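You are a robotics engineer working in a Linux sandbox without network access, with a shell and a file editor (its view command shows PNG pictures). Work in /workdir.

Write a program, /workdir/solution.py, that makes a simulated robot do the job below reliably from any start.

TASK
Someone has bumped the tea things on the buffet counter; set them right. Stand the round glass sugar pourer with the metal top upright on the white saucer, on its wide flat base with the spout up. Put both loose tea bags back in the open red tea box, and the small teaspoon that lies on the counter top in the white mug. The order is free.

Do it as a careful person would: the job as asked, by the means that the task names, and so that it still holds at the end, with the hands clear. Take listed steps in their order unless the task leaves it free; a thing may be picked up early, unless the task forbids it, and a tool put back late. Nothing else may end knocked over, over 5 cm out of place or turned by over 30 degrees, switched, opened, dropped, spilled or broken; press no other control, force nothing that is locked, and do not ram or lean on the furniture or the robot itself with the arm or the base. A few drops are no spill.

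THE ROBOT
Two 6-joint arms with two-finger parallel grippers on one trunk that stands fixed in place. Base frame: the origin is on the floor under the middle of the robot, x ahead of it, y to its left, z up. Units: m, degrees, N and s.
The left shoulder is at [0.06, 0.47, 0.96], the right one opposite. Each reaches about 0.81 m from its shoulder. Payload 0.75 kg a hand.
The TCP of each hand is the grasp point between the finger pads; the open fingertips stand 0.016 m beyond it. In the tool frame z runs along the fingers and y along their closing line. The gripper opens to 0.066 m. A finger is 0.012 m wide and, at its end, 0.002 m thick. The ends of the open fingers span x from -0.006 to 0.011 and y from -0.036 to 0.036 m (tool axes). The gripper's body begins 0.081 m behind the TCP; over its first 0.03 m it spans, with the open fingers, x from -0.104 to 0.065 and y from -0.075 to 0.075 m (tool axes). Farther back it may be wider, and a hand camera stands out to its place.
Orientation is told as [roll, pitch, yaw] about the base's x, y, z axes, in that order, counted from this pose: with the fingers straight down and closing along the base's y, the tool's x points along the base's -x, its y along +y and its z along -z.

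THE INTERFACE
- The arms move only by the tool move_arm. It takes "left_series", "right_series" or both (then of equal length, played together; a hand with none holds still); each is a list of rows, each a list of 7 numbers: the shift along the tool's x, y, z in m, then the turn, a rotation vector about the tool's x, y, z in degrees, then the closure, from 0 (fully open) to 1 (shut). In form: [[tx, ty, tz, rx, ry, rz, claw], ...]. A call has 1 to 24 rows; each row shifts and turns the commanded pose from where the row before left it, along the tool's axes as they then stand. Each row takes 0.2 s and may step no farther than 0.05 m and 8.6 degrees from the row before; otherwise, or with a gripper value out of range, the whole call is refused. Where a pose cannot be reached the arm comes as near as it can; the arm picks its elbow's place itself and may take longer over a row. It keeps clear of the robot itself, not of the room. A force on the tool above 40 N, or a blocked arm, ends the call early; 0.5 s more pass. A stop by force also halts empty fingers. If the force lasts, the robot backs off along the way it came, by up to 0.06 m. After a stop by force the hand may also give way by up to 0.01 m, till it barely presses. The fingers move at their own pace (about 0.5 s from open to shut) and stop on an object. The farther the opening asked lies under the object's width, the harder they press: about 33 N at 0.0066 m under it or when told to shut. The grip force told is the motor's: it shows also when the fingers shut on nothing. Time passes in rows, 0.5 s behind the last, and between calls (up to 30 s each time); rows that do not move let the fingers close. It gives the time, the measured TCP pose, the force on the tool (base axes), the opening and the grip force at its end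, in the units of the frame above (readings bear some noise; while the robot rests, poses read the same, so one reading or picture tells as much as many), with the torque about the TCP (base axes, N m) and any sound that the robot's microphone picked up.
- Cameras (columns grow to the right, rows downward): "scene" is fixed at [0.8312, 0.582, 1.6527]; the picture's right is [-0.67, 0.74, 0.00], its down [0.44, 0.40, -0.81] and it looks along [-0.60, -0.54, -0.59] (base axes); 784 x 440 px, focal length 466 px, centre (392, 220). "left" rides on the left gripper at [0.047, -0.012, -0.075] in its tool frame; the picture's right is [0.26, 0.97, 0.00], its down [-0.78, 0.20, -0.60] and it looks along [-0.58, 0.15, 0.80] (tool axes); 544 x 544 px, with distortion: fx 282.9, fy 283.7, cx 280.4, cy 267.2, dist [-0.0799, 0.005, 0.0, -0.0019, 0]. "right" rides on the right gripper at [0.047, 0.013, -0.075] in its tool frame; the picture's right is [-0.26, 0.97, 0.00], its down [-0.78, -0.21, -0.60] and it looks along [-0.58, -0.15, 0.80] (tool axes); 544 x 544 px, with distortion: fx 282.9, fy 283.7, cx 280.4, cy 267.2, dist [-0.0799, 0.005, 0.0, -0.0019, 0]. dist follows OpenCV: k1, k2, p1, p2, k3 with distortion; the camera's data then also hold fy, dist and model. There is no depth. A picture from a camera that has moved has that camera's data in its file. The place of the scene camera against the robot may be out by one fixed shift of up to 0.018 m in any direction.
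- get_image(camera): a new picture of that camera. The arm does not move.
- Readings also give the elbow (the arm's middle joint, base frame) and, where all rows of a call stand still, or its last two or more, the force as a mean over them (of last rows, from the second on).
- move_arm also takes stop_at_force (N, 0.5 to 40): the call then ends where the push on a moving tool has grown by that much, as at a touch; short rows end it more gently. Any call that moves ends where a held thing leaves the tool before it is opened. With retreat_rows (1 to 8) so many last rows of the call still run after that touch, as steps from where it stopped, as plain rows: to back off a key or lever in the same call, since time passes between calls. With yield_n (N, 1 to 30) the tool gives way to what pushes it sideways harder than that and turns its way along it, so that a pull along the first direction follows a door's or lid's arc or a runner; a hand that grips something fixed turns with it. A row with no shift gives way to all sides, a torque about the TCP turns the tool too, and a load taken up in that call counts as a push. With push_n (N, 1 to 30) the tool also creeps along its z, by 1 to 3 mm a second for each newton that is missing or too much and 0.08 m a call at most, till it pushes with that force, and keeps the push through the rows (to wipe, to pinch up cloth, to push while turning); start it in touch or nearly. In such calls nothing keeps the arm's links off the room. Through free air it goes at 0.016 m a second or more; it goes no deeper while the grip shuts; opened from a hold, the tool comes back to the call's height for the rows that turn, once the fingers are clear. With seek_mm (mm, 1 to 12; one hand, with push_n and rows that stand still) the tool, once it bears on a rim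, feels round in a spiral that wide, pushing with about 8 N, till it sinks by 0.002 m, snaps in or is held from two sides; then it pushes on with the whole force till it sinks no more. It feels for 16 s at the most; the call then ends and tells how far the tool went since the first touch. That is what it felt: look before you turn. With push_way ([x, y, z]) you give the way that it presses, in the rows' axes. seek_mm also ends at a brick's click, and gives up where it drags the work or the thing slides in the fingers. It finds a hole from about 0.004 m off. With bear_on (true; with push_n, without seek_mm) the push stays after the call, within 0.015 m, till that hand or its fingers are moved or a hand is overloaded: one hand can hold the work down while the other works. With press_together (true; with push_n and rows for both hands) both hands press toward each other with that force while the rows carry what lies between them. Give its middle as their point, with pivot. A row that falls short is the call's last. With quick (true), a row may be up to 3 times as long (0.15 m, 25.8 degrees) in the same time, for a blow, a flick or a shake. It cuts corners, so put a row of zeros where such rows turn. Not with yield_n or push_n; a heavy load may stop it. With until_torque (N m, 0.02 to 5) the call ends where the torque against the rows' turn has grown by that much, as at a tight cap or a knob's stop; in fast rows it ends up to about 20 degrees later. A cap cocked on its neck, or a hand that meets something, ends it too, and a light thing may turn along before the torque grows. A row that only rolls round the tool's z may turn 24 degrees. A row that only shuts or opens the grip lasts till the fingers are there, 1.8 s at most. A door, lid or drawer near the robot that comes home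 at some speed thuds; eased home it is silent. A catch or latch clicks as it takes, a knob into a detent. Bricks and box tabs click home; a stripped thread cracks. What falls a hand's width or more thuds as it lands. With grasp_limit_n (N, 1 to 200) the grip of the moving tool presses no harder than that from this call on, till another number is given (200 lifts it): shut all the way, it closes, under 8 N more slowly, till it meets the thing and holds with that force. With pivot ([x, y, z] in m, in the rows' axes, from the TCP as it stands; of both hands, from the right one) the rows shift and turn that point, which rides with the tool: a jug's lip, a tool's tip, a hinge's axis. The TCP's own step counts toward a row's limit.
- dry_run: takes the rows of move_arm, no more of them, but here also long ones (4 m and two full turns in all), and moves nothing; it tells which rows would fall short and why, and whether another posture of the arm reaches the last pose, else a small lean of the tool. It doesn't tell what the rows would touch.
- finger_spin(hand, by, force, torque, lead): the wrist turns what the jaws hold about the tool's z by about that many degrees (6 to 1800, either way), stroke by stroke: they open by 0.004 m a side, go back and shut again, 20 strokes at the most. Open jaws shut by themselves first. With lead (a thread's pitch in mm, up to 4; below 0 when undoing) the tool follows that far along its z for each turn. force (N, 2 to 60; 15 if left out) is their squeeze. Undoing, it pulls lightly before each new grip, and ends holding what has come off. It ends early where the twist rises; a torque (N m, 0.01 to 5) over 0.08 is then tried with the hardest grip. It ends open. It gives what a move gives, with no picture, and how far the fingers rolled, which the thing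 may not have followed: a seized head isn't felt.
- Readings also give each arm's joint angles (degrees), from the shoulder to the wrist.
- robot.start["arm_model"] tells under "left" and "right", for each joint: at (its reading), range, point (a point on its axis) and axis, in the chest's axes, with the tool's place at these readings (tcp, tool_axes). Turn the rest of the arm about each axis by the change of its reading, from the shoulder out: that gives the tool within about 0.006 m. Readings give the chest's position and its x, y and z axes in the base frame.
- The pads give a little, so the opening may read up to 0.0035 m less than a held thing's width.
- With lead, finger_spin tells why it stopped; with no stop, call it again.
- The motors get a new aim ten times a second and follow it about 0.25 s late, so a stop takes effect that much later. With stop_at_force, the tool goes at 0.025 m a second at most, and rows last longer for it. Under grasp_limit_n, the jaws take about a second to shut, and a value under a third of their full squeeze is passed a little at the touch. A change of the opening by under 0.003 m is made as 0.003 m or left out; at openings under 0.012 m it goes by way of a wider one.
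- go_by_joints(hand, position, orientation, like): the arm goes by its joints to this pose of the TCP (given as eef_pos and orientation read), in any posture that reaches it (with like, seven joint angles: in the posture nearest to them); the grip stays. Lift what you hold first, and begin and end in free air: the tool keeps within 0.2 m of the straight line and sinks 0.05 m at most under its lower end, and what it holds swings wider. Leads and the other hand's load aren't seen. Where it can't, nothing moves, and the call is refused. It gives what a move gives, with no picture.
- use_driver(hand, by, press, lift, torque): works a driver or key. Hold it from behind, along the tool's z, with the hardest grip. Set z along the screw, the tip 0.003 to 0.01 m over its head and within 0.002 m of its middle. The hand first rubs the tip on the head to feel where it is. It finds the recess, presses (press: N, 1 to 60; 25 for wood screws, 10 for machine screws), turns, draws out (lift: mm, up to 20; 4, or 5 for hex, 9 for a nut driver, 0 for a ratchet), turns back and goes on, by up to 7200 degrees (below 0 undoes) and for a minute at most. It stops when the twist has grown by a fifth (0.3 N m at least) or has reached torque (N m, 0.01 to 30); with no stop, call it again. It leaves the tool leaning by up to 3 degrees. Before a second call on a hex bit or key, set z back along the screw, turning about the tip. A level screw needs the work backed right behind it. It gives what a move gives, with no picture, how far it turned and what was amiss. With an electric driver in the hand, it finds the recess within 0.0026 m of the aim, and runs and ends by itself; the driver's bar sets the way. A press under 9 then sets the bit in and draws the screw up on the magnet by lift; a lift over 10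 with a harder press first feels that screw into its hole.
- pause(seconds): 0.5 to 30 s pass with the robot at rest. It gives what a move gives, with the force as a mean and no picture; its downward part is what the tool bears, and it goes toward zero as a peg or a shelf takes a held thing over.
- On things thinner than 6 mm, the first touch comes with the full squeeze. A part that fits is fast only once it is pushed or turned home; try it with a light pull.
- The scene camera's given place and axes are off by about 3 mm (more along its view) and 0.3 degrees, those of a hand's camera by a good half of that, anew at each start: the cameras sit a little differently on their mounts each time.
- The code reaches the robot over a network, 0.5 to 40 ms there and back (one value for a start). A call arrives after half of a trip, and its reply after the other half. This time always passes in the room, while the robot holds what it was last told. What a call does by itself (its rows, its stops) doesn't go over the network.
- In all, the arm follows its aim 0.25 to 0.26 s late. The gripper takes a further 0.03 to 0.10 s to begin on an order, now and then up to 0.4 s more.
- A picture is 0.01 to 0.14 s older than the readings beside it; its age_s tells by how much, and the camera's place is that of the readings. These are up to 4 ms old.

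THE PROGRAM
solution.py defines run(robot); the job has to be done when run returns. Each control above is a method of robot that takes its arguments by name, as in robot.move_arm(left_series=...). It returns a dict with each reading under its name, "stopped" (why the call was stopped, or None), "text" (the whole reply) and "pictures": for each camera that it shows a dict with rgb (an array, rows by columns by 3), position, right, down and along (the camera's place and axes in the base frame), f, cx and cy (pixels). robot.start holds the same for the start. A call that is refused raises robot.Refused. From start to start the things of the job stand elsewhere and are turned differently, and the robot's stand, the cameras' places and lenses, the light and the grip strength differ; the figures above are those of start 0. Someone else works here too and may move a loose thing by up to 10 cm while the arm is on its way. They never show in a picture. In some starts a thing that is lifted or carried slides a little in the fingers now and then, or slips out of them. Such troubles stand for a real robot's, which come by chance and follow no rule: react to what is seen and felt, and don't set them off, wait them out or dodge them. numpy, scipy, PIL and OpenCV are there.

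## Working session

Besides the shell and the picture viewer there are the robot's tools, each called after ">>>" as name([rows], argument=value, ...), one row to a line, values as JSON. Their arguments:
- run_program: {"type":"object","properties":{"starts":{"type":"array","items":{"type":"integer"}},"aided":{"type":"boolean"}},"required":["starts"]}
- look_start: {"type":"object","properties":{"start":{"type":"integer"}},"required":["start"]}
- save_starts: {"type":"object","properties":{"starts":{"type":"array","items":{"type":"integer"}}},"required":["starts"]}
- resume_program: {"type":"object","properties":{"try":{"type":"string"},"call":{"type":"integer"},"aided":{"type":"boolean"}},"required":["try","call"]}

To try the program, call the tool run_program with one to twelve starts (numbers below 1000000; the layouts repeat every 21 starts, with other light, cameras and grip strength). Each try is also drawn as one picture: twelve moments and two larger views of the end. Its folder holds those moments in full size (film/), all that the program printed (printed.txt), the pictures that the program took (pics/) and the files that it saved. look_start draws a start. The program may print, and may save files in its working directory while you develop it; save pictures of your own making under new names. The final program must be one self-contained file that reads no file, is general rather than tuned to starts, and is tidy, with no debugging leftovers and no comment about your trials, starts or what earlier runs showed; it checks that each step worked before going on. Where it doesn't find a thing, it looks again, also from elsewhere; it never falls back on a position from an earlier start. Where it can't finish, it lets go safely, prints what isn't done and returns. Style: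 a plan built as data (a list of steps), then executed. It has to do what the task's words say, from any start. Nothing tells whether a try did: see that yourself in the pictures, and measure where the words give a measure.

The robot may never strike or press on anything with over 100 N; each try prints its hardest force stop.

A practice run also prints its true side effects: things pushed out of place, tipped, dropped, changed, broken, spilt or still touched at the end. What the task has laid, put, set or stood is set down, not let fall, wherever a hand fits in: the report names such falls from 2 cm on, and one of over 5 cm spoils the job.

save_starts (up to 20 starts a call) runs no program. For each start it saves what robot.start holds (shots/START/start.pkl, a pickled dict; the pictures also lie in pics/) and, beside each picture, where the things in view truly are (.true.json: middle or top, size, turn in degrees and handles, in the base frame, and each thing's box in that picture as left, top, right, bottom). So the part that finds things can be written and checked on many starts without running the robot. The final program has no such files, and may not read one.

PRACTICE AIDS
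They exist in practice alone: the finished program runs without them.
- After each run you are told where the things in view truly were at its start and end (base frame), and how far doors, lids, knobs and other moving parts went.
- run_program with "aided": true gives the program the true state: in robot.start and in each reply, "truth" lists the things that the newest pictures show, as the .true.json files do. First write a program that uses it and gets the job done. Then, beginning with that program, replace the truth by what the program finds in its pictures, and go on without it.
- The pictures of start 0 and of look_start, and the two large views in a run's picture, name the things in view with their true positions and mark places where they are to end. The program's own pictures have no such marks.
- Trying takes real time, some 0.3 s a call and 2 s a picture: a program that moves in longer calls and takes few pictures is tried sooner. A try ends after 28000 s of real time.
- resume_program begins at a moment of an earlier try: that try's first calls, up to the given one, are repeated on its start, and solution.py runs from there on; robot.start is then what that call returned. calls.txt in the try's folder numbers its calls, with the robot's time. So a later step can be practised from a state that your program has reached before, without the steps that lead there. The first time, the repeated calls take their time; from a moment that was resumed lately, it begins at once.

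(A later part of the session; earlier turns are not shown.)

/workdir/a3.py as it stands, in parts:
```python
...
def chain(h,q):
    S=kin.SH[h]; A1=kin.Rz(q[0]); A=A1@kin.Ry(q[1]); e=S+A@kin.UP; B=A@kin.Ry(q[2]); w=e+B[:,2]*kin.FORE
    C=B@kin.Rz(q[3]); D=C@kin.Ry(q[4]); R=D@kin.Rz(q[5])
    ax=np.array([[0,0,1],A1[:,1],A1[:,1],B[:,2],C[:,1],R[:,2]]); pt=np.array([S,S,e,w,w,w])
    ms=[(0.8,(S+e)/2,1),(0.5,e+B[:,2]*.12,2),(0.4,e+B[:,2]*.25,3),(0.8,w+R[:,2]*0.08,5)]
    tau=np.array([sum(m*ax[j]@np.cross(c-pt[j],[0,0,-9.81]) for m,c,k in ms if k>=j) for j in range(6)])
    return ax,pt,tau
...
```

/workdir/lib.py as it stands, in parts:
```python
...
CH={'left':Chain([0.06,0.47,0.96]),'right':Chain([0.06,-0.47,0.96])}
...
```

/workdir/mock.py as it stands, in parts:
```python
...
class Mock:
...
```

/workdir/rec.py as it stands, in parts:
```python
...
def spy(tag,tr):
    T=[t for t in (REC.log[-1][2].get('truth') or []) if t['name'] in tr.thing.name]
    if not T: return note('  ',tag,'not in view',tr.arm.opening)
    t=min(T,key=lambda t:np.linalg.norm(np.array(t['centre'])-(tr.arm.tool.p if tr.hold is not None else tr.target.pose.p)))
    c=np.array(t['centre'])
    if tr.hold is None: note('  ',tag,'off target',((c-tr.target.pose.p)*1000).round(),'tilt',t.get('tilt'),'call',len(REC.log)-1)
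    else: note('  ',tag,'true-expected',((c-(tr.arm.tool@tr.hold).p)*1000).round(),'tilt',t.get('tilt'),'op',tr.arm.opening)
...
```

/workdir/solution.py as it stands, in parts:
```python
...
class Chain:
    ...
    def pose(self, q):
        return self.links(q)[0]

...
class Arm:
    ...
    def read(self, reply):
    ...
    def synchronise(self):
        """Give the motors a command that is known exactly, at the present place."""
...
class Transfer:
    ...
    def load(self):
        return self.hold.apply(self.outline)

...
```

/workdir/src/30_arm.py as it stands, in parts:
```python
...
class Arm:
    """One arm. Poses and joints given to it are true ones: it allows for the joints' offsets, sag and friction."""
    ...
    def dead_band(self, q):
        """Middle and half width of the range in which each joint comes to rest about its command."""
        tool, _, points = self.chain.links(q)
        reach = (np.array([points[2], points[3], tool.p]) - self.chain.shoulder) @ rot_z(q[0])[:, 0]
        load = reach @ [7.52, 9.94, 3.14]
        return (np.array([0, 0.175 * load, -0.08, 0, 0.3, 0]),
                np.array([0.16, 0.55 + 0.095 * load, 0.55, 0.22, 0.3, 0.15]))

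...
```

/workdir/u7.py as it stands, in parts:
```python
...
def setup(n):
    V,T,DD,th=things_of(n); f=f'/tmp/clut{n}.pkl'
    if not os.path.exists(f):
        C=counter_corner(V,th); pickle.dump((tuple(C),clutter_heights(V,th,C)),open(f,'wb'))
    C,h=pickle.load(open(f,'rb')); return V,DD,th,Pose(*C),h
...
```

```bash
cd /workdir && cat > dry.py <<'E'
"""dry.py N..: survey replayed from the recordings of start N, then the whole job kinematically with perception bypassed."""
import sys,runpy,pickle,os,glob,mock,numpy as np,time
for n in sys.argv[1:]:
    S=runpy.run_path('/workdir/solution.py'); S=S['run'].__globals__; J=S['Job']; osv=J.survey
    import u7
    V,DD,th,C,h=u7.setup(int(n)+100 if int(n)<100 else int(n))
    def survey(s,v):
        if s.corner is not None:
            for t in s.things.values():
                if hasattr(t,'next'): t.pose=t.next
            return
        bags=iter(('first tea bag','second tea bag'))
        for t in th: s.things[next(bags) if t.name=='tea bag' else t.name].pose=S['Pose'](*t.pose)
        s.corner,s.clutter=S['Pose'](*C),h
        for k,a in s.arms.items(): a.offsets=np.degrees(DD['errors'][k][:6]); a.synchronise()
    J.survey=survey; J.find=lambda s,*a,**k:True; J.look_round=lambda s,v:[]
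    fp=S['Transfer'].free_place
    def free(s,sp): P=fp(s,sp); s.thing.next=P@s.hold; S['note']('  free place',s.thing.next.p-s.thing.pose.p); return P
    S['Transfer'].free_place=free
    S['Transfer'].holding=lambda s:s.hold is not None; S['spy']=lambda *a:None
    for c in ('BagToBox','SpoonToMug','PourerToSaucer'): S[c].worked=lambda s,*a:True
    osh=S['Arm'].shut
    def shut(s,f): osh(s,f); s.opening=.054 if f in(6,20) else .005; s.claw=1-s.opening/.066
    S['Arm'].shut=shut
    log=pickle.load(open('/workdir/runs/019_start31/log.pkl','rb')); d=f'/tmp/mock{n}'; os.makedirs(d,exist_ok=True); os.chdir(d); t0=time.time()
    try: S['run'](mock.Mock(S,log,0,True))
    finally:
        os.chdir('/workdir'); keep=os.environ.get('G','plan|release|swing|TROUBLE|route|viewpoint|free|escape').split('|')
        print(f'== {n} {time.time()-t0:.0f}s\n'+'\n'.join(l for l in open(d+'/notes.txt').read().split('\n') if any(k in l for k in keep)),flush=True)
E
python dry.py 30 & python dry.py 29; wait
```

```text
== 29 60s
 plan left BagToBox 5.9 [ 0.015 23.385  0.636  0.066  0.   ] [  0.024  -0.009   0.012 -75.485 -71.599  -5.522]
  escape [0.    0.    0.002] 0.0004 0.0004
  release 5.2 [  0.025  -0.01    0.012 -75.928 -70.822  -4.492]
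 plan left BagToBox 17.4 [  0.016  44.991   3.999   0.066 180.   ] [  -0.001   -0.01     0.017 -107.475  -56.559   27.286]
 plan left BagToBoxByItsEnds 15.8 [ -0.002 -30.92   -0.148   0.066 180.   ] [  0.026  -0.008   0.013  98.576  63.706 -15.648]
 plan right BagToBox 154.8 [  0.016  44.997   3.973   0.065 180.   ] [ -0.01    0.008   0.007  65.119 -84.423  -8.826]
 plan right BagToBoxByItsEnds 516.2 [  0.001 -21.13    3.946   0.066 180.   ] [ -0.002   0.011   0.024 -97.015  64.159   6.351]
  escape [0.    0.    0.002] 0.0381 0.0381
  release 7.7 [  0.013  -0.012   0.024  87.216  56.809 -22.474]
 plan right SpoonToMug 1.7 [ -0.04  -12.377   0.35    0.03  180.   ] [  -0.009   -0.01     0.004 -119.042  -11.181   -1.309]
  escape [-0.     0.     0.002] 0.1142 0.1142
  release 1.5 [ -0.002  -0.016   0.004 -97.638  -9.636   1.284]
 plan right PourerToSaucer 11.9 [  0.043 -14.212 -35.207   0.003  59.892   0.   ] [ 41.467 -29.737]
 plan left PourerToSaucer 225.5 [  0.051  28.537 -47.97    0.003   9.165 180.   ] [-58.778 -47.995]
  swing 1.0449 [  0.0278  -0.0167   0.0075 -29.5643]
  release 0.3 [100.628 -26.567]
  viewpoint 7.201 [-0.1048 -0.0526  0.0149  5.7049  2.7214 -1.8031]
the teaspoon needs another grip
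== 30 76s
 plan left BagToBox 5.9 [ 0.016 23.252  1.078  0.066  0.   ] [  0.014  -0.007   0.011 -66.289 -81.851   5.441]
  escape [-0.     0.     0.002] 0.0015 0.0015
  release 4.6 [ -0.017  -0.007   0.012 -65.946 -73.781   1.01 ]
 plan left BagToBox 8.0 [ 0.015 37.988 -1.791  0.065  0.   ] [ -0.009  -0.006   0.012 -62.165 -84.963   5.741]
 plan left BagToBoxByItsEnds 16.5 [ 0.002 33.538  1.288  0.066  0.   ] [  0.014  -0.007   0.024 -70.36  -83.498  15.49 ]
 plan right BagToBox 511.5 [ -0.012 -44.993  -3.996   0.05    0.   ] [ -0.025  -0.      0.022 -40.066 -84.717 -44.125]
 plan right BagToBoxByItsEnds 330.0 [  0.002  44.931  -3.984   0.066 180.   ] [ -0.028  -0.01    0.016 -50.391 -42.37   44.45 ]
  escape [-0.0001 -0.      0.002 ] 2.2459 2.2459
  release 5.3 [ -0.011  -0.006   0.012 -63.559 -84.927   6.353]
 plan right SpoonToMug 15.0 [  0.015  35.915   2.842   0.03  180.   ] [   0.007    0.006    0.016 -196.154  -24.933  -11.497]
 plan left SpoonToMug 246.0 [ 0.015  8.944 13.986  0.018  0.   ] [  -0.024   -0.025    0.006 -199.686  -21.399    8.16 ]
  escape [-0.01   -0.0172  0.002 ] 7.2017 18.4961
  release 81.7 [   0.023   -0.024    0.016 -111.08   -24.951  -19.874]
TROUBLE the teaspoon needs another grip 59
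  free place [ 0.02   -0.0378  0.003 ]
 plan right SpoonToMug 4.4 [-0.04  -6.122  9.143  0.03   0.   ] [  0.01    0.015   0.005 167.403 -13.501  -3.118]
  escape [0.     0.0003 0.002 ] 2.6833 2.6833
  release 1.5 [  0.01    0.01    0.004 150.567 -14.301  -1.164]
 plan right PourerToSaucer 7.2 [  0.047   0.355 -30.853   0.008 -81.643 180.   ] [-120.106   54.557]
 plan left PourerToSaucer 31.5 [  0.056  46.089 -30.023   0.003 -36.276 180.   ] [-78.105 -42.453]
  swing 7.9773 [ 0.0494 -0.0125 -0.0467 47.5058]
  release 0.9 [-114.821   44.512]
```

```bash
cd /workdir
cat > sm.sh <<'E'
#!/bin/bash
# sm.sh 020 [grep pattern]
for d in /workdir/runs/$1_start*; do echo "== $(basename $d)"; sed -n '/^put the\|^stand/,$p' $d/notes.txt | grep -v TEXT | grep -E "${2:-TROUBLE|STOP|after|route|viewp}" | cut -c1-150; done
E
chmod +x sm.sh
```

```text
(no output)
```

>>> run_program(starts=[21,22,23,24,29,30], aided=true)

```text
start 21: the program ran to its end; ended at 645 s after 277 calls; force stops 0; side effects: none; picture: runs/020_start21/film.png
truly, at the start (base frame, m): sugar pourer middle [0.464, -0.062, 0.931], turned 169.0 degrees; saucer middle [0.36, 0.022, 0.91], turned -93.0 degrees; tea bag middle [0.324, 0.167, 0.905], turned 35.0 degrees; tea box middle [0.577, 0.189, 0.939], turned 104.0 degrees; tea bag middle [0.311, 0.308, 0.905], turned -61.0 degrees; teaspoon middle [0.337, -0.109, 0.907], turned -177.0 degrees; mug middle [0.338, -0.206, 0.947], turned -179.0 degrees; walnut half middle [0.422, 0.511, 0.975], turned -88.0 degrees; walnut half middle [0.413, 0.514, 0.962], turned -170.0 degrees; prune middle [0.407, 0.404, 0.957], turned -153.0 degrees; walnut half middle [0.411, 0.563, 0.965], turned -108.0 degrees; walnut half middle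 [0.41, 0.582, 0.974], turned -179.0 degrees; walnut half middle [0.416, 0.524, 0.949], turned 116.0 degrees; prune middle [0.39, 0.382, 0.948], turned -114.0 degrees; walnut half middle [0.437, 0.555, 0.969], turned 123.0 degrees; walnut half middle [0.435, 0.536, 0.96], turned -51.0 degrees
truly, at the end (base frame, m): sugar pourer middle [0.464, -0.062, 0.931], turned 169.0 degrees; saucer middle [0.36, 0.022, 0.91], turned -93.0 degrees; tea box middle [0.577, 0.189, 0.939], turned 104.0 degrees; teaspoon middle [0.338, -0.115, 0.907], turned 174.0 degrees; mug middle [0.338, -0.206, 0.947], turned -179.0 degrees; walnut half middle [0.422, 0.511, 0.975], turned -88.0 degrees; walnut half middle [0.413, 0.514, 0.962], turned -170.0 degrees; prune middle [0.407, 0.404, 0.957], turned -153.0 degrees; walnut half middle [0.411, 0.563, 0.965], turned -108.0 degrees; walnut half middle [0.41, 0.582, 0.974], turned -179.0 degrees; walnut half middle [0.437, 0.555, 0.969], turned 123.0 degrees; prune middle [0.39, 0.382, 0.948], turned -114.0 degrees; walnut half middle [0.435, 0.536, 0.96], turned -51.0 degrees; walnut half middle [0.449, 0.505, 0.962], turned -177.0 degrees; prune middle [0.409, 0.412, 0.941], turned -163.0 degrees; walnut half middle [0.46, 0.521, 0.968], turned 68.0 degrees
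the fingers missed the teaspoon
the fingers missed the teaspoon
the fingers missed the teaspoon
the fingers missed the teaspoon

start 22: the program did not end by itself; ended at 148 s after 60 calls; force stops 0; side effects: none; picture: runs/020_start22/film.png
truly, at the start (base frame, m): sugar pourer middle [0.468, -0.023, 0.931], turned 178.0 degrees; saucer middle [0.32, 0.047, 0.91], turned -83.0 degrees; tea bag middle [0.316, 0.196, 0.905], turned -81.0 degrees; tea box middle [0.452, 0.129, 0.939], turned 95.0 degrees; tea bag middle [0.262, 0.29, 0.905], turned 85.0 degrees; teaspoon middle [0.349, -0.069, 0.907], turned 4.0 degrees; mug middle [0.317, -0.186, 0.947], turned 85.0 degrees; walnut half middle [0.337, 0.535, 0.975], turned -79.0 degrees; prune middle [0.339, 0.428, 0.957], turned -144.0 degrees; walnut half middle [0.328, 0.538, 0.962], turned -161.0 degrees; walnut half middle [0.364, 0.534, 0.962], turned -168.0 degrees; walnut half middle [0.397, 0.537, 0.975], turned 97.0 degrees; walnut half middle [0.385, 0.566, 0.981], turned 38.0 degrees; walnut half middle [0.373, 0.552, 0.968], turned 77.0 degrees; prune middle [0.364, 0.448, 0.95], turned -172.0 degrees; prune middle [0.326, 0.404, 0.948], turned -105.0 degrees
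truly, at the end (base frame, m): sugar pourer middle [0.468, -0.023, 0.931], turned 178.0 degrees; saucer middle [0.32, 0.047, 0.91], turned -83.0 degrees; tea bag middle [0.464, 0.124, 0.927]; tea box middle [0.452, 0.129, 0.939], turned 95.0 degrees; tea bag middle [0.262, 0.29, 0.905], turned 85.0 degrees; teaspoon middle [0.349, -0.069, 0.907], turned 4.0 degrees; mug middle [0.317, -0.186, 0.947], turned 85.0 degrees; prune spoon middle [0.387, 0.346, 0.962], turned -77.0 degrees; strawberry yoghurt bowl middle [0.675, -0.026, 0.951], turned -59.0 degrees; handled bowl middle [0.379, 0.359, 0.937], turned -83.0 degrees; prune middle [0.413, 0.396, 0.927], turned 60.0 degrees; lid middle [0.497, -0.168, 0.999], turned -86.0 degrees; strawberry jam jar middle [0.497, -0.168, 0.951], turned -86.0 degrees; prune middle [0.37, 0.409, 0.941], turned -178.0 degrees; prune middle [0.418, 0.425, 0.942], turned 105.0 degrees; prune middle [0.371, 0.409, 0.925], turned 173.0 degrees

start 23: the program ran to its end; ended at 420 s after 194 calls; force stops 0; side effects: none; picture: runs/020_start23/film.png
truly, at the start (base frame, m): sugar pourer middle [0.577, -0.141, 0.931], turned -180.0 degrees; saucer middle [0.423, -0.068, 0.91], turned 114.0 degrees; tea bag middle [0.497, 0.074, 0.905], turned -88.0 degrees; tea box middle [0.63, 0.093, 0.939], turned -78.0 degrees; tea bag middle [0.348, 0.25, 0.905], turned 78.0 degrees; teaspoon middle [0.459, -0.19, 0.907], turned 6.0 degrees; mug middle [0.487, -0.281, 0.947], turned 150.0 degrees; walnut half middle [0.402, 0.481, 0.974], turned -168.0 degrees; walnut half middle [0.411, 0.518, 0.977], turned -148.0 degrees; walnut half middle [0.407, 0.463, 0.965], turned -98.0 degrees; walnut half middle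 [0.397, 0.558, 0.978], turned 29.0 degrees; walnut half middle [0.403, 0.509, 0.965], turned -5.0 degrees; walnut half middle [0.421, 0.543, 0.979], turned 29.0 degrees; walnut half middle [0.438, 0.533, 0.986], turned -53.0 degrees; walnut half middle [0.428, 0.414, 0.975], turned -77.0 degrees; walnut half middle [0.434, 0.459, 0.969], turned 134.0 degrees
truly, at the end (base frame, m): sugar pourer middle [0.416, -0.062, 0.974], turned -75.0 degrees; saucer middle [0.423, -0.068, 0.91], turned 114.0 degrees; tea box middle [0.63, 0.093, 0.939], turned -78.0 degrees; tea bag middle [0.64, 0.121, 0.934]; teaspoon middle [0.518, -0.278, 0.97], turned -145.0 degrees; mug middle [0.487, -0.281, 0.947], turned 150.0 degrees; walnut half middle [0.402, 0.481, 0.974], turned -168.0 degrees; walnut half middle [0.411, 0.518, 0.977], turned -148.0 degrees; walnut half middle [0.407, 0.463, 0.965], turned -98.0 degrees; walnut half middle [0.397, 0.558, 0.978], turned 29.0 degrees; walnut half middle [0.403, 0.509, 0.965], turned -5.0 degrees; walnut half middle [0.421, 0.543, 0.979], turned 29.0 degrees; walnut half middle [0.438, 0.533, 0.986], turned -53.0 degrees; walnut half middle [0.428, 0.414, 0.975], turned -77.0 degrees; walnut half middle [0.434, 0.459, 0.969], turned 134.0 degrees; walnut half middle [0.404, 0.549, 0.965], turned 153.0 degrees

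start 24: the program ran to its end; ended at 591 s after 268 calls; force stops 3, the hardest at 40 N; side effects: none; picture: runs/020_start24/film.png
truly, at the start (base frame, m): sugar pourer middle [0.551, -0.077, 0.93], turned 150.0 degrees; saucer middle [0.461, 0.016, 0.91], turned 170.0 degrees; tea bag middle [0.425, 0.139, 0.905], turned -106.0 degrees; tea box middle [0.552, 0.136, 0.939], turned -6.0 degrees; tea bag middle [0.382, 0.232, 0.905], turned 62.0 degrees; teaspoon middle [0.429, -0.13, 0.907], turned -2.0 degrees; mug middle [0.414, -0.219, 0.947], turned -96.0 degrees; walnut half middle [0.503, 0.497, 0.975], turned -89.0 degrees; walnut half middle [0.494, 0.5, 0.962], turned -171.0 degrees; walnut half middle [0.492, 0.568, 0.974], turned -180.0 degrees; walnut half middle [0.492, 0.549, 0.965], turned -110.0 degrees; prune middle [0.485, 0.39, 0.957], turned -154.0 degrees; prune middle [0.468, 0.369, 0.948], turned -115.0 degrees; walnut half middle [0.497, 0.51, 0.949], turned 115.0 degrees; walnut half middle [0.498, 0.544, 0.951], turned 87.0 degrees; prune middle [0.487, 0.398, 0.941], turned -164.0 degrees
truly, at the end (base frame, m): sugar pourer middle [0.58, -0.049, 0.967], turned -98.0 degrees; saucer middle [0.461, 0.016, 0.91], turned 170.0 degrees; tea bag middle [0.575, 0.124, 0.924]; tea box middle [0.552, 0.136, 0.939], turned -6.0 degrees; tea bag middle [0.551, 0.132, 0.925]; teaspoon middle [0.428, -0.181, 0.972], turned -109.0 degrees; mug middle [0.414, -0.219, 0.947], turned -96.0 degrees; walnut half middle [0.503, 0.497, 0.975], turned -89.0 degrees; walnut half middle [0.494, 0.5, 0.962], turned -171.0 degrees; walnut half middle [0.492, 0.568, 0.974], turned -180.0 degrees; walnut half middle [0.492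, 0.549, 0.965], turned -110.0 degrees; prune middle [0.485, 0.39, 0.957], turned -154.0 degrees; prune middle [0.468, 0.369, 0.948], turned -115.0 degrees; walnut half middle [0.498, 0.544, 0.951], turned 87.0 degrees; walnut half middle [0.519, 0.54, 0.969], turned 122.0 degrees; prune middle [0.487, 0.398, 0.941], turned -164.0 degrees
the right arm stopped: stopped in row 9 (right hand): the force on the tool passed its limit at 40 N (the readings are from after the stop); the commanded pose is now the measured one
the sugar pourer is not to be seen
the sugar pourer is not to be seen
the sugar pourer is not to be seen

start 29: the program ran to its end; ended at 415 s after 188 calls; force stops 0; side effects: none; picture: runs/020_start29/film.png
truly, at the start (base frame, m): sugar pourer middle [0.575, -0.198, 0.93], turned -22.0 degrees; saucer middle [0.412, -0.113, 0.91], turned 5.0 degrees; tea bag middle [0.337, 0.072, 0.905], turned 81.0 degrees; tea box middle [0.517, 0.028, 0.939], turned -1.0 degrees; tea bag middle [0.34, 0.251, 0.905], turned -19.0 degrees; teaspoon middle [0.325, -0.308, 0.907], turned -94.0 degrees; mug middle [0.417, -0.347, 0.947], turned -175.0 degrees; walnut half middle [0.422, 0.454, 0.974], turned -175.0 degrees; walnut half middle [0.435, 0.488, 0.977], turned -156.0 degrees; walnut half middle [0.427, 0.531, 0.978], turned 21.0 degrees; walnut half middle [0.425, 0.481, 0.965], turned -12.0 degrees; walnut half middle [0.424, 0.435, 0.965], turned -105.0 degrees; walnut half middle [0.449, 0.513, 0.979], turned 21.0 degrees; walnut half middle [0.463, 0.5, 0.986], turned -61.0 degrees; walnut half middle [0.432, 0.521, 0.965], turned 145.0 degrees; walnut half middle [0.451, 0.428, 0.969], turned 127.0 degrees
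truly, at the end (base frame, m): sugar pourer middle [0.417, -0.111, 0.974], turned 64.0 degrees; saucer middle [0.412, -0.113, 0.91], turned 5.0 degrees; tea box middle [0.517, 0.028, 0.939], turned -1.0 degrees; tea bag middle [0.495, 0.02, 0.927]; teaspoon middle [0.437, -0.324, 0.971], turned -105.0 degrees; mug middle [0.417, -0.347, 0.947], turned -175.0 degrees; walnut half middle [0.422, 0.454, 0.974], turned -175.0 degrees; walnut half middle [0.435, 0.488, 0.977], turned -156.0 degrees; walnut half middle [0.427, 0.531, 0.978], turned 21.0 degrees; walnut half middle [0.425, 0.481, 0.965], turned -12.0 degrees; walnut half middle [0.424, 0.435, 0.965], turned -105.0 degrees; walnut half middle [0.449, 0.513, 0.979], turned 21.0 degrees; walnut half middle [0.463, 0.5, 0.986], turned -61.0 degrees; walnut half middle [0.432, 0.521, 0.965], turned 145.0 degrees; walnut half middle [0.451, 0.428, 0.969], turned 127.0 degrees; walnut half middle [0.438, 0.383, 0.975], turned -85.0 degrees

start 30: the program ran to its end; ended at 755 s after 323 calls; force stops 1, the hardest at 40 N; side effects: none; picture: runs/020_start30/film.png
truly, at the start (base frame, m): sugar pourer middle [0.583, -0.133, 0.931], turned 14.0 degrees; saucer middle [0.447, -0.041, 0.91], turned -179.0 degrees; tea bag middle [0.421, 0.101, 0.905], turned -66.0 degrees; tea box middle [0.632, 0.084, 0.939], turned -3.0 degrees; tea bag middle [0.389, 0.276, 0.905], turned -147.0 degrees; teaspoon middle [0.42, -0.13, 0.907], turned -152.0 degrees; mug middle [0.443, -0.282, 0.947], turned -77.0 degrees; walnut half middle [0.472, 0.511, 0.974], turned -176.0 degrees; walnut half middle [0.474, 0.492, 0.965], turned -105.0 degrees; walnut half middle [0.488, 0.44, 0.975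], turned -85.0 degrees; walnut half middle [0.479, 0.443, 0.962], turned -167.0 degrees; walnut half middle [0.486, 0.545, 0.977], turned -156.0 degrees; walnut half middle [0.476, 0.538, 0.965], turned -13.0 degrees; walnut half middle [0.479, 0.486, 0.951], turned 92.0 degrees; walnut half middle [0.501, 0.484, 0.969], turned 126.0 degrees; walnut half middle [0.481, 0.452, 0.949], turned 119.0 degrees
truly, at the end (base frame, m): sugar pourer middle [0.496, -0.169, 0.967], turned -102.0 degrees; saucer middle [0.447, -0.041, 0.91], turned -179.0 degrees; tea box middle [0.632, 0.084, 0.939], turned -3.0 degrees; tea bag middle [0.628, 0.069, 0.935]; teaspoon middle [0.447, -0.279, 0.968], turned 120.0 degrees; mug middle [0.443, -0.282, 0.947], turned -77.0 degrees; walnut half middle [0.472, 0.511, 0.974], turned -176.0 degrees; walnut half middle [0.474, 0.492, 0.965], turned -105.0 degrees; walnut half middle [0.488, 0.44, 0.975], turned -85.0 degrees; walnut half middle [0.479, 0.443, 0.962], turned -167.0 degrees; walnut half middle [0.486, 0.545, 0.977], turned -156.0 degrees; walnut half middle [0.476, 0.538, 0.965], turned -13.0 degrees; walnut half middle [0.479, 0.486, 0.951], turned 92.0 degrees; walnut half middle [0.501, 0.484, 0.969], turned 126.0 degrees; walnut half middle [0.477, 0.587, 0.978], turned 21.0 degrees; walnut half middle [0.499, 0.465, 0.96], turned -48.0 degrees
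the fingers missed the second tea bag
the teaspoon needs another grip
the right arm stopped: stopped in row 17 (right hand): the force on the tool passed its limit at 40 N (the readings are from after the stop); the commanded pose is now the measured one
the sugar pourer is not to be seen
```

```bash
cd /workdir; ./sm.sh 020
```

```text
== 020_start21
   after off target [ 6. -2.  8.] tilt None call 59
   after off target [ 6. -2.  8.] tilt None call 85
TROUBLE the fingers missed the teaspoon 96
TROUBLE the fingers missed the teaspoon 144
TROUBLE the fingers missed the teaspoon 193
TROUBLE the fingers missed the teaspoon 240
== 020_start22
== 020_start23
  viewpoint 7.6373 [  0.0048  -0.0143   0.004  -11.3138   4.0592  14.1115]
   after off target [ -2. -11.   8.] tilt None call 64
  viewpoint 7.7933 [  0.0066  -0.0081   0.0017 -16.1137   8.9165  17.0586]
   after off target [ -3. -10.   8.] tilt None call 92
   after off target [11.  7. 70.] tilt 66 call 125
  viewpoint 12.2916 [ -0.0604  -0.1099   0.0001 -18.0804   2.6402  -2.6256]
   after off target [-9.  2. 74.] tilt 0 call 159
== 020_start24
   after off target [15. -3. 25.] tilt None call 59
   after off target [-8.  4. 25.] tilt None call 86
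   after off target [12. 25. 72.] tilt 72 call 115
  STOPPED call 128 stopped in row 9 (right hand): the force on the tool passed its limit at 40 N (the readings are from after the stop); the commanded
TROUBLE the right arm stopped: stopped in row 9 (right hand): the force on the tool passed its limit at 40 N (the readings are from after the stop); t
  STOPPED call 130 stopped in row 7 (right hand): the force on the tool passed its limit at 40 N (the readings are from after the stop); the commanded
  STOPPED call 131 stopped in row 1 (right hand): the force on the tool passed its limit at 40 N (the readings are from after the stop); the commanded
== 020_start29
   after off target [24. -4.  9.] tilt None call 63
   after off target [22. -1.  9.] tilt None call 94
   after off target [ 1. 21. 71.] tilt 67 call 118
   after off target [ 4.  2. 74.] tilt 0 call 153
== 020_start30
   after off target [ 35. -10.  13.] tilt None call 65
TROUBLE the fingers missed the second tea bag 77
   after off target [30. -9. 13.] tilt None call 140
TROUBLE the teaspoon needs another grip 156
  viewpoint 10.423 [ 0.0204 -0.0295  0.0204  3.0923 10.7669 10.6442]
   after off target [  6. -19.  68.] tilt 63 call 223
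  STOPPED call 241 stopped in row 17 (right hand): the force on the tool passed its limit at 40 N (the readings are from after the stop); the commande
TROUBLE the right arm stopped: stopped in row 17 (right hand): the force on the tool passed its limit at 40 N (the readings are from after the stop); sed: can't read /workdir/runs/020_start22/notes.txt: No such file or directory
```

```bash
cd /workdir; ls runs/020_start22; cat runs/020_start22/printed.txt | tail -5; tail -3 runs/020_start22/calls.txt; free -m | head -2; sed -n '/^put the teaspoon/,/TROUBLE/p' runs/020_start21/notes.txt | head -9 | cut -c1-170; for s in 24 30; do sed -n '/^stand/,/TROUBLE/p' runs/020_start$s/notes.txt | grep -v TEXT | head -11| cut -c1-170; done; sed -n '/^put the second/,/TROUBLE/p' runs/020_start30/notes.txt | head -10 | cut -c1-170; python - <<'E'
import pickle,numpy as np
np.set_printoptions(precision=3,suppress=True,linewidth=200)
for s,rg in ((24,range(125,133)),(30,range(238,243))):
  L=pickle.load(open(f'runs/020_start{s}/log.pkl','rb'))
  for i in rg:
    n,k,r=L[i]
    if 'right_eef_pos' in r: print(s,i,len(k.get('right_series',[])),np.array(r['right_eef_pos']),np.array(r['right_joint angles']),np.array(r['right_contact_force']),r['right_gripper_width'])
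E
```

```text
calls.txt
film
film.png
pics
printed.txt
solution.py
58 144.7 s move_arm
59 147.6 s move_arm
60 147.6 s get_image
               total        used        free      shared  buff/cache   available
Mem:            3984         346        3491          13         368        3638
put the teaspoon in the mug 86
 plan right SpoonToMug 3.7 [-0.043 -5.782 11.282  0.03   0.   ] [ -0.015   0.004   0.004 174.862 -13.698  -2.76 ]
  find teaspoon [0.29 0.27 0.26 0.24 0.17 0.38] (array([ 0.334, -0.112]), -178) [0.0027 1.1518]
  hover 0.3649 [0.0027 1.4051]
  down [0.5 0.2 0.9] [15.6 20.5  1.8]
  shut 0.0 26.1 [ 0.8 -0.2 -0.5]
TROUBLE the fingers missed the teaspoon 96
put the teaspoon in the mug 134
 plan right SpoonToMug 4.2 [-0.044 -4.3   12.826  0.03   0.   ] [ -0.017   0.001   0.004 166.076 -10.834   0.466]
stand the sugar pourer on the saucer 116
 plan right PourerToSaucer 12.3 [  0.047 -19.26  -21.158   0.003  -7.656   0.   ] [ 64.314 -40.124]
 plan left PourerToSaucer 49.1 [  0.043  27.851 -33.037   0.004   3.746 180.   ] [-82.816 -38.281]
  find sugar pourer [0.41 0.53] (array([ 0.553, -0.084]), 73) [0.0019 0.3086]
  hover 0.3843 [0.0023 0.1623]
  down [-0.5 -0.9 -0.1] [1.1 1.1 5.6]
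  shut 0.0536 6.7 [ 0.3 -2.2 -3.9]
  swing 1.6499 [  0.0296  -0.0192   0.0056 -40.5237]
  STOPPED call 128 stopped in row 9 (right hand): the force on the tool passed its limit at 40 N (the readings are from after the stop); the commanded pose is now the mea
TROUBLE the right arm stopped: stopped in row 9 (right hand): the force on the tool passed its limit at 40 N (the readings are from after the stop); the commanded pose is
stand the sugar pourer on the saucer 167
stand the sugar pourer on the saucer 224
 plan right PourerToSaucer 6.8 [  0.047  -0.238 -29.17    0.008  58.17  180.   ] [-118.696   55.112]
 plan left PourerToSaucer 33.6 [  0.056  51.05  -26.555   0.003 -29.936 180.   ] [-79.116 -43.2  ]
  find sugar pourer [0.51 0.39 0.66] (array([ 0.585, -0.129]), 90) [0.002  0.4917]
  hover 0.4625 [0.0006 0.8643]
  down [-0.3  0.9 -2.9] [-26.5 -22.2  -2.8]
  shut 0.0532 6.3 [-0.1  1.2 -5. ]
  swing 9.7647 [ 0.0498 -0.0097 -0.047  46.5779]
  STOPPED call 241 stopped in row 17 (right hand): the force on the tool passed its limit at 40 N (the readings are from after the stop); the commanded pose is now the me
TROUBLE the right arm stopped: stopped in row 17 (right hand): the force on the tool passed its limit at 40 N (the readings are from after the stop); the commanded pose i
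stand the sugar pourer on the saucer 290
put the second tea bag in the tea box 66
 plan left BagToBox 7.9 [ 0.015 38.176 -0.557  0.066  0.   ] [  0.007  -0.005   0.012 -58.777 -84.711   5.998]
 plan left BagToBoxByItsEnds 15.8 [ 0.002 33.394 -0.61   0.066  0.   ] [  0.015  -0.006   0.021 -68.816 -80.125  15.422]
 plan right BagToBox 514.4 [ -0.016 -44.914  -3.997   0.05    0.   ] [ -0.026  -0.008   0.018 -40.725 -79.123 -44.083]
 plan right BagToBoxByItsEnds 331.4 [  0.002  44.963  -3.953   0.066 180.   ] [ -0.027  -0.005   0.003 -43.297 -41.909  44.687]
  find second tea bag [0.55 0.72] (array([0.381, 0.282]), 124) [0.0026 0.1931]
  hover 0.5448 [0.0008 1.1229]
  down [-0.1  0.3 -1.2] [3.6 1.3 4.2]
  shut 0.0409 12.6 [-1.9 -1.1 -1.5]
TROUBLE the fingers missed the second tea bag 77
24 125 7 [ 0.557 -0.03   0.941] [ 43.4  49.9   0.   38.7  -7.1  62.9 -34.1] [1.1 1.1 5.6] 0.0656
24 126 2 [ 0.558 -0.032  0.938] [ 43.3  50.1   0.   38.8  -7.3  62.9 -33.9] [11.3 11.4  7.9] 0.0536
24 127 2 [ 0.558 -0.032  0.938] [ 43.3  50.1   0.   38.8  -7.3  62.9 -33.9] [13.2 11.8  9.8] 0.0536
24 128 24 [ 0.545 -0.035  0.969] [ 42.8  46.7   0.   39.   -3.3  66.6 -35.5] [13.3 11.9  6. ] 0.0536
24 129 4 [ 0.539 -0.034  1.   ] [ 43.5  45.1   0.   36.2  -3.9  70.  -35. ] [  0.9  -0.2 -12.9] 0.0534
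24 130 24 [ 0.533 -0.037  1.05 ] [ 43.6  41.4   0.   34.5  -3.7  71.7 -35. ] [-26.5 -24.7 -17.6] 0.0536
24 131 3 [ 0.533 -0.037  1.05 ] [ 43.6  41.5   0.   34.3  -3.6  72.  -35. ] [-5.5 -4.8 -2.4] 0.066
24 132 20 [ 0.299 -0.473  1.161] [ -2.  -20.3   0.   91.2   1.7 108.   -1.9] [12.3  1.   8.9] 0.0656
30 238 2 [ 0.583 -0.099  0.925] [ 40.1  51.6   0.   37.4 -16.1  71.3 128.1] [-15.3 -12.2   0.7] 0.0532
30 239 2 [ 0.583 -0.099  0.925] [ 40.1  51.6   0.   37.4 -16.1  71.3 128.1] [-15.6 -12.1   0.6] 0.0532
30 240 24 [ 0.564 -0.133  1.001] [ 29.3  44.7   0.   34.8  13.7  83.8 111.9] [-26.5 -13.6 -10.3] 0.0529
30 241 24 [ 0.57  -0.175  1.026] [ 18.3  45.8   0.   33.1  36.8  91.3 106.4] [-32.9 -10.5 -13.6] 0.0526
30 242 5 [ 0.57  -0.175  1.05 ] [ 18.3  49.7   0.   20.9  37.1  98.  110.4] [-7.5 -3.2 -3.9] 0.0526
```

```bash
cd /workdir && cat > v6.py <<'E'
from lib import *
A=Arm.__new__(Arm); A.chain=CH['left']; rows=[]; FF=[]
for f in glob.glob('runs/02[0-9]_start*/lag.pkl'):
    log=pickle.load(open(f.replace('lag','log'),'rb'))
    for side,before,a0,cm,after,still,op,trim,call in pickle.load(open(f,'rb')):
        seq=np.r_[[a0],cm]; m,w=A.dead_band(after); load=m[1]/.175
        d=np.zeros(6)
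        for j in range(6):
            st=np.diff(seq[:,j]); st=st[np.abs(st)>1e-3]
            if len(st):
                run=0
                for x in st[::-1]:
                    if x*st[-1]<0: break
                    run+=x
                d[j]=run
        rows.append((f,side,load,d,after-cm[-1],after-before,op,after,still)); FF.append((after[2],np.linalg.norm(log[call][2][side+'_contact_force']),after[4]))
pickle.dump(rows,open('/tmp/lag.pkl','wb'))
load=np.array([r[2] for r in rows]); D=np.array([r[3] for r in rows]); E=np.array([r[4] for r in rows]); M=np.array([r[5] for r in rows]); op=np.array([r[6] for r in rows]); Q=np.array([r[7] for r in rows]); z=A.chain.pose(Q).p[:,2]
ok=~((op>.05)&(op<.056))&(z>.926)
for j in range(6):
  for nm,sel in(('small',np.abs(M[:,j])<1),('large',np.abs(M[:,j])>=1)):
    s=ok&(np.abs(D[:,j])>(2.2 if j==1 else 1.2 if j==2 else .6))&(np.abs(M[:,j])>.1)&sel; sg=np.sign(D[s,j])
    X=np.c_[np.ones(s.sum()),load[s]-6,sg,sg*(load[s]-6)]; c=np.linalg.lstsq(X,E[s,j],rcond=None)[0]; print(j,nm,s.sum(),c.round(3),'sd %.2f'%np.std(E[s,j]-X@c))
F=np.array(FF)
for lo in range(30,70,4): s=(F[:,0]>=lo)&(F[:,0]<lo+4); print(lo,s.sum(),F[s,1].max().round() if s.any() else '',end=' | ')
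E
python v6.py
```

```text
0 small 15 [ 0.188  0.063 -0.272  0.057] sd 0.38
0 large 396 [-0.011  0.007 -0.136 -0.   ] sd 0.19
1 small 40 [ 0.969  0.195 -0.998 -0.097] sd 0.26
1 large 449 [ 1.051  0.144 -0.986 -0.09 ] sd 0.24
2 small 17 [ 0.278  0.019 -0.408 -0.043] sd 0.20
2 large 473 [ 0.517  0.026 -0.423  0.015] sd 0.40
3 small 29 [ 0.015 -0.013 -0.154 -0.017] sd 0.25
3 large 182 [ 0.029 -0.002 -0.106 -0.012] sd 0.25
4 small 23 [ 0.103 -0.04  -0.208 -0.016] sd 0.25
4 large 475 [-0.017 -0.018 -0.199  0.045] sd 0.28
5 small 10 [ 0.013  0.051 -0.223  0.064] sd 0.35
5 large 382 [-0.011  0.02  -0.183  0.021] sd 0.28
30 8 39.0 | 34 20 38.0 | 38 32 35.0 | 42 7 34.0 | 46 26 34.0 | 50 70 33.0 | 54 46 34.0 | 58 93 29.0 | 62 44 29.0 | 66 11 24.0 | 
```

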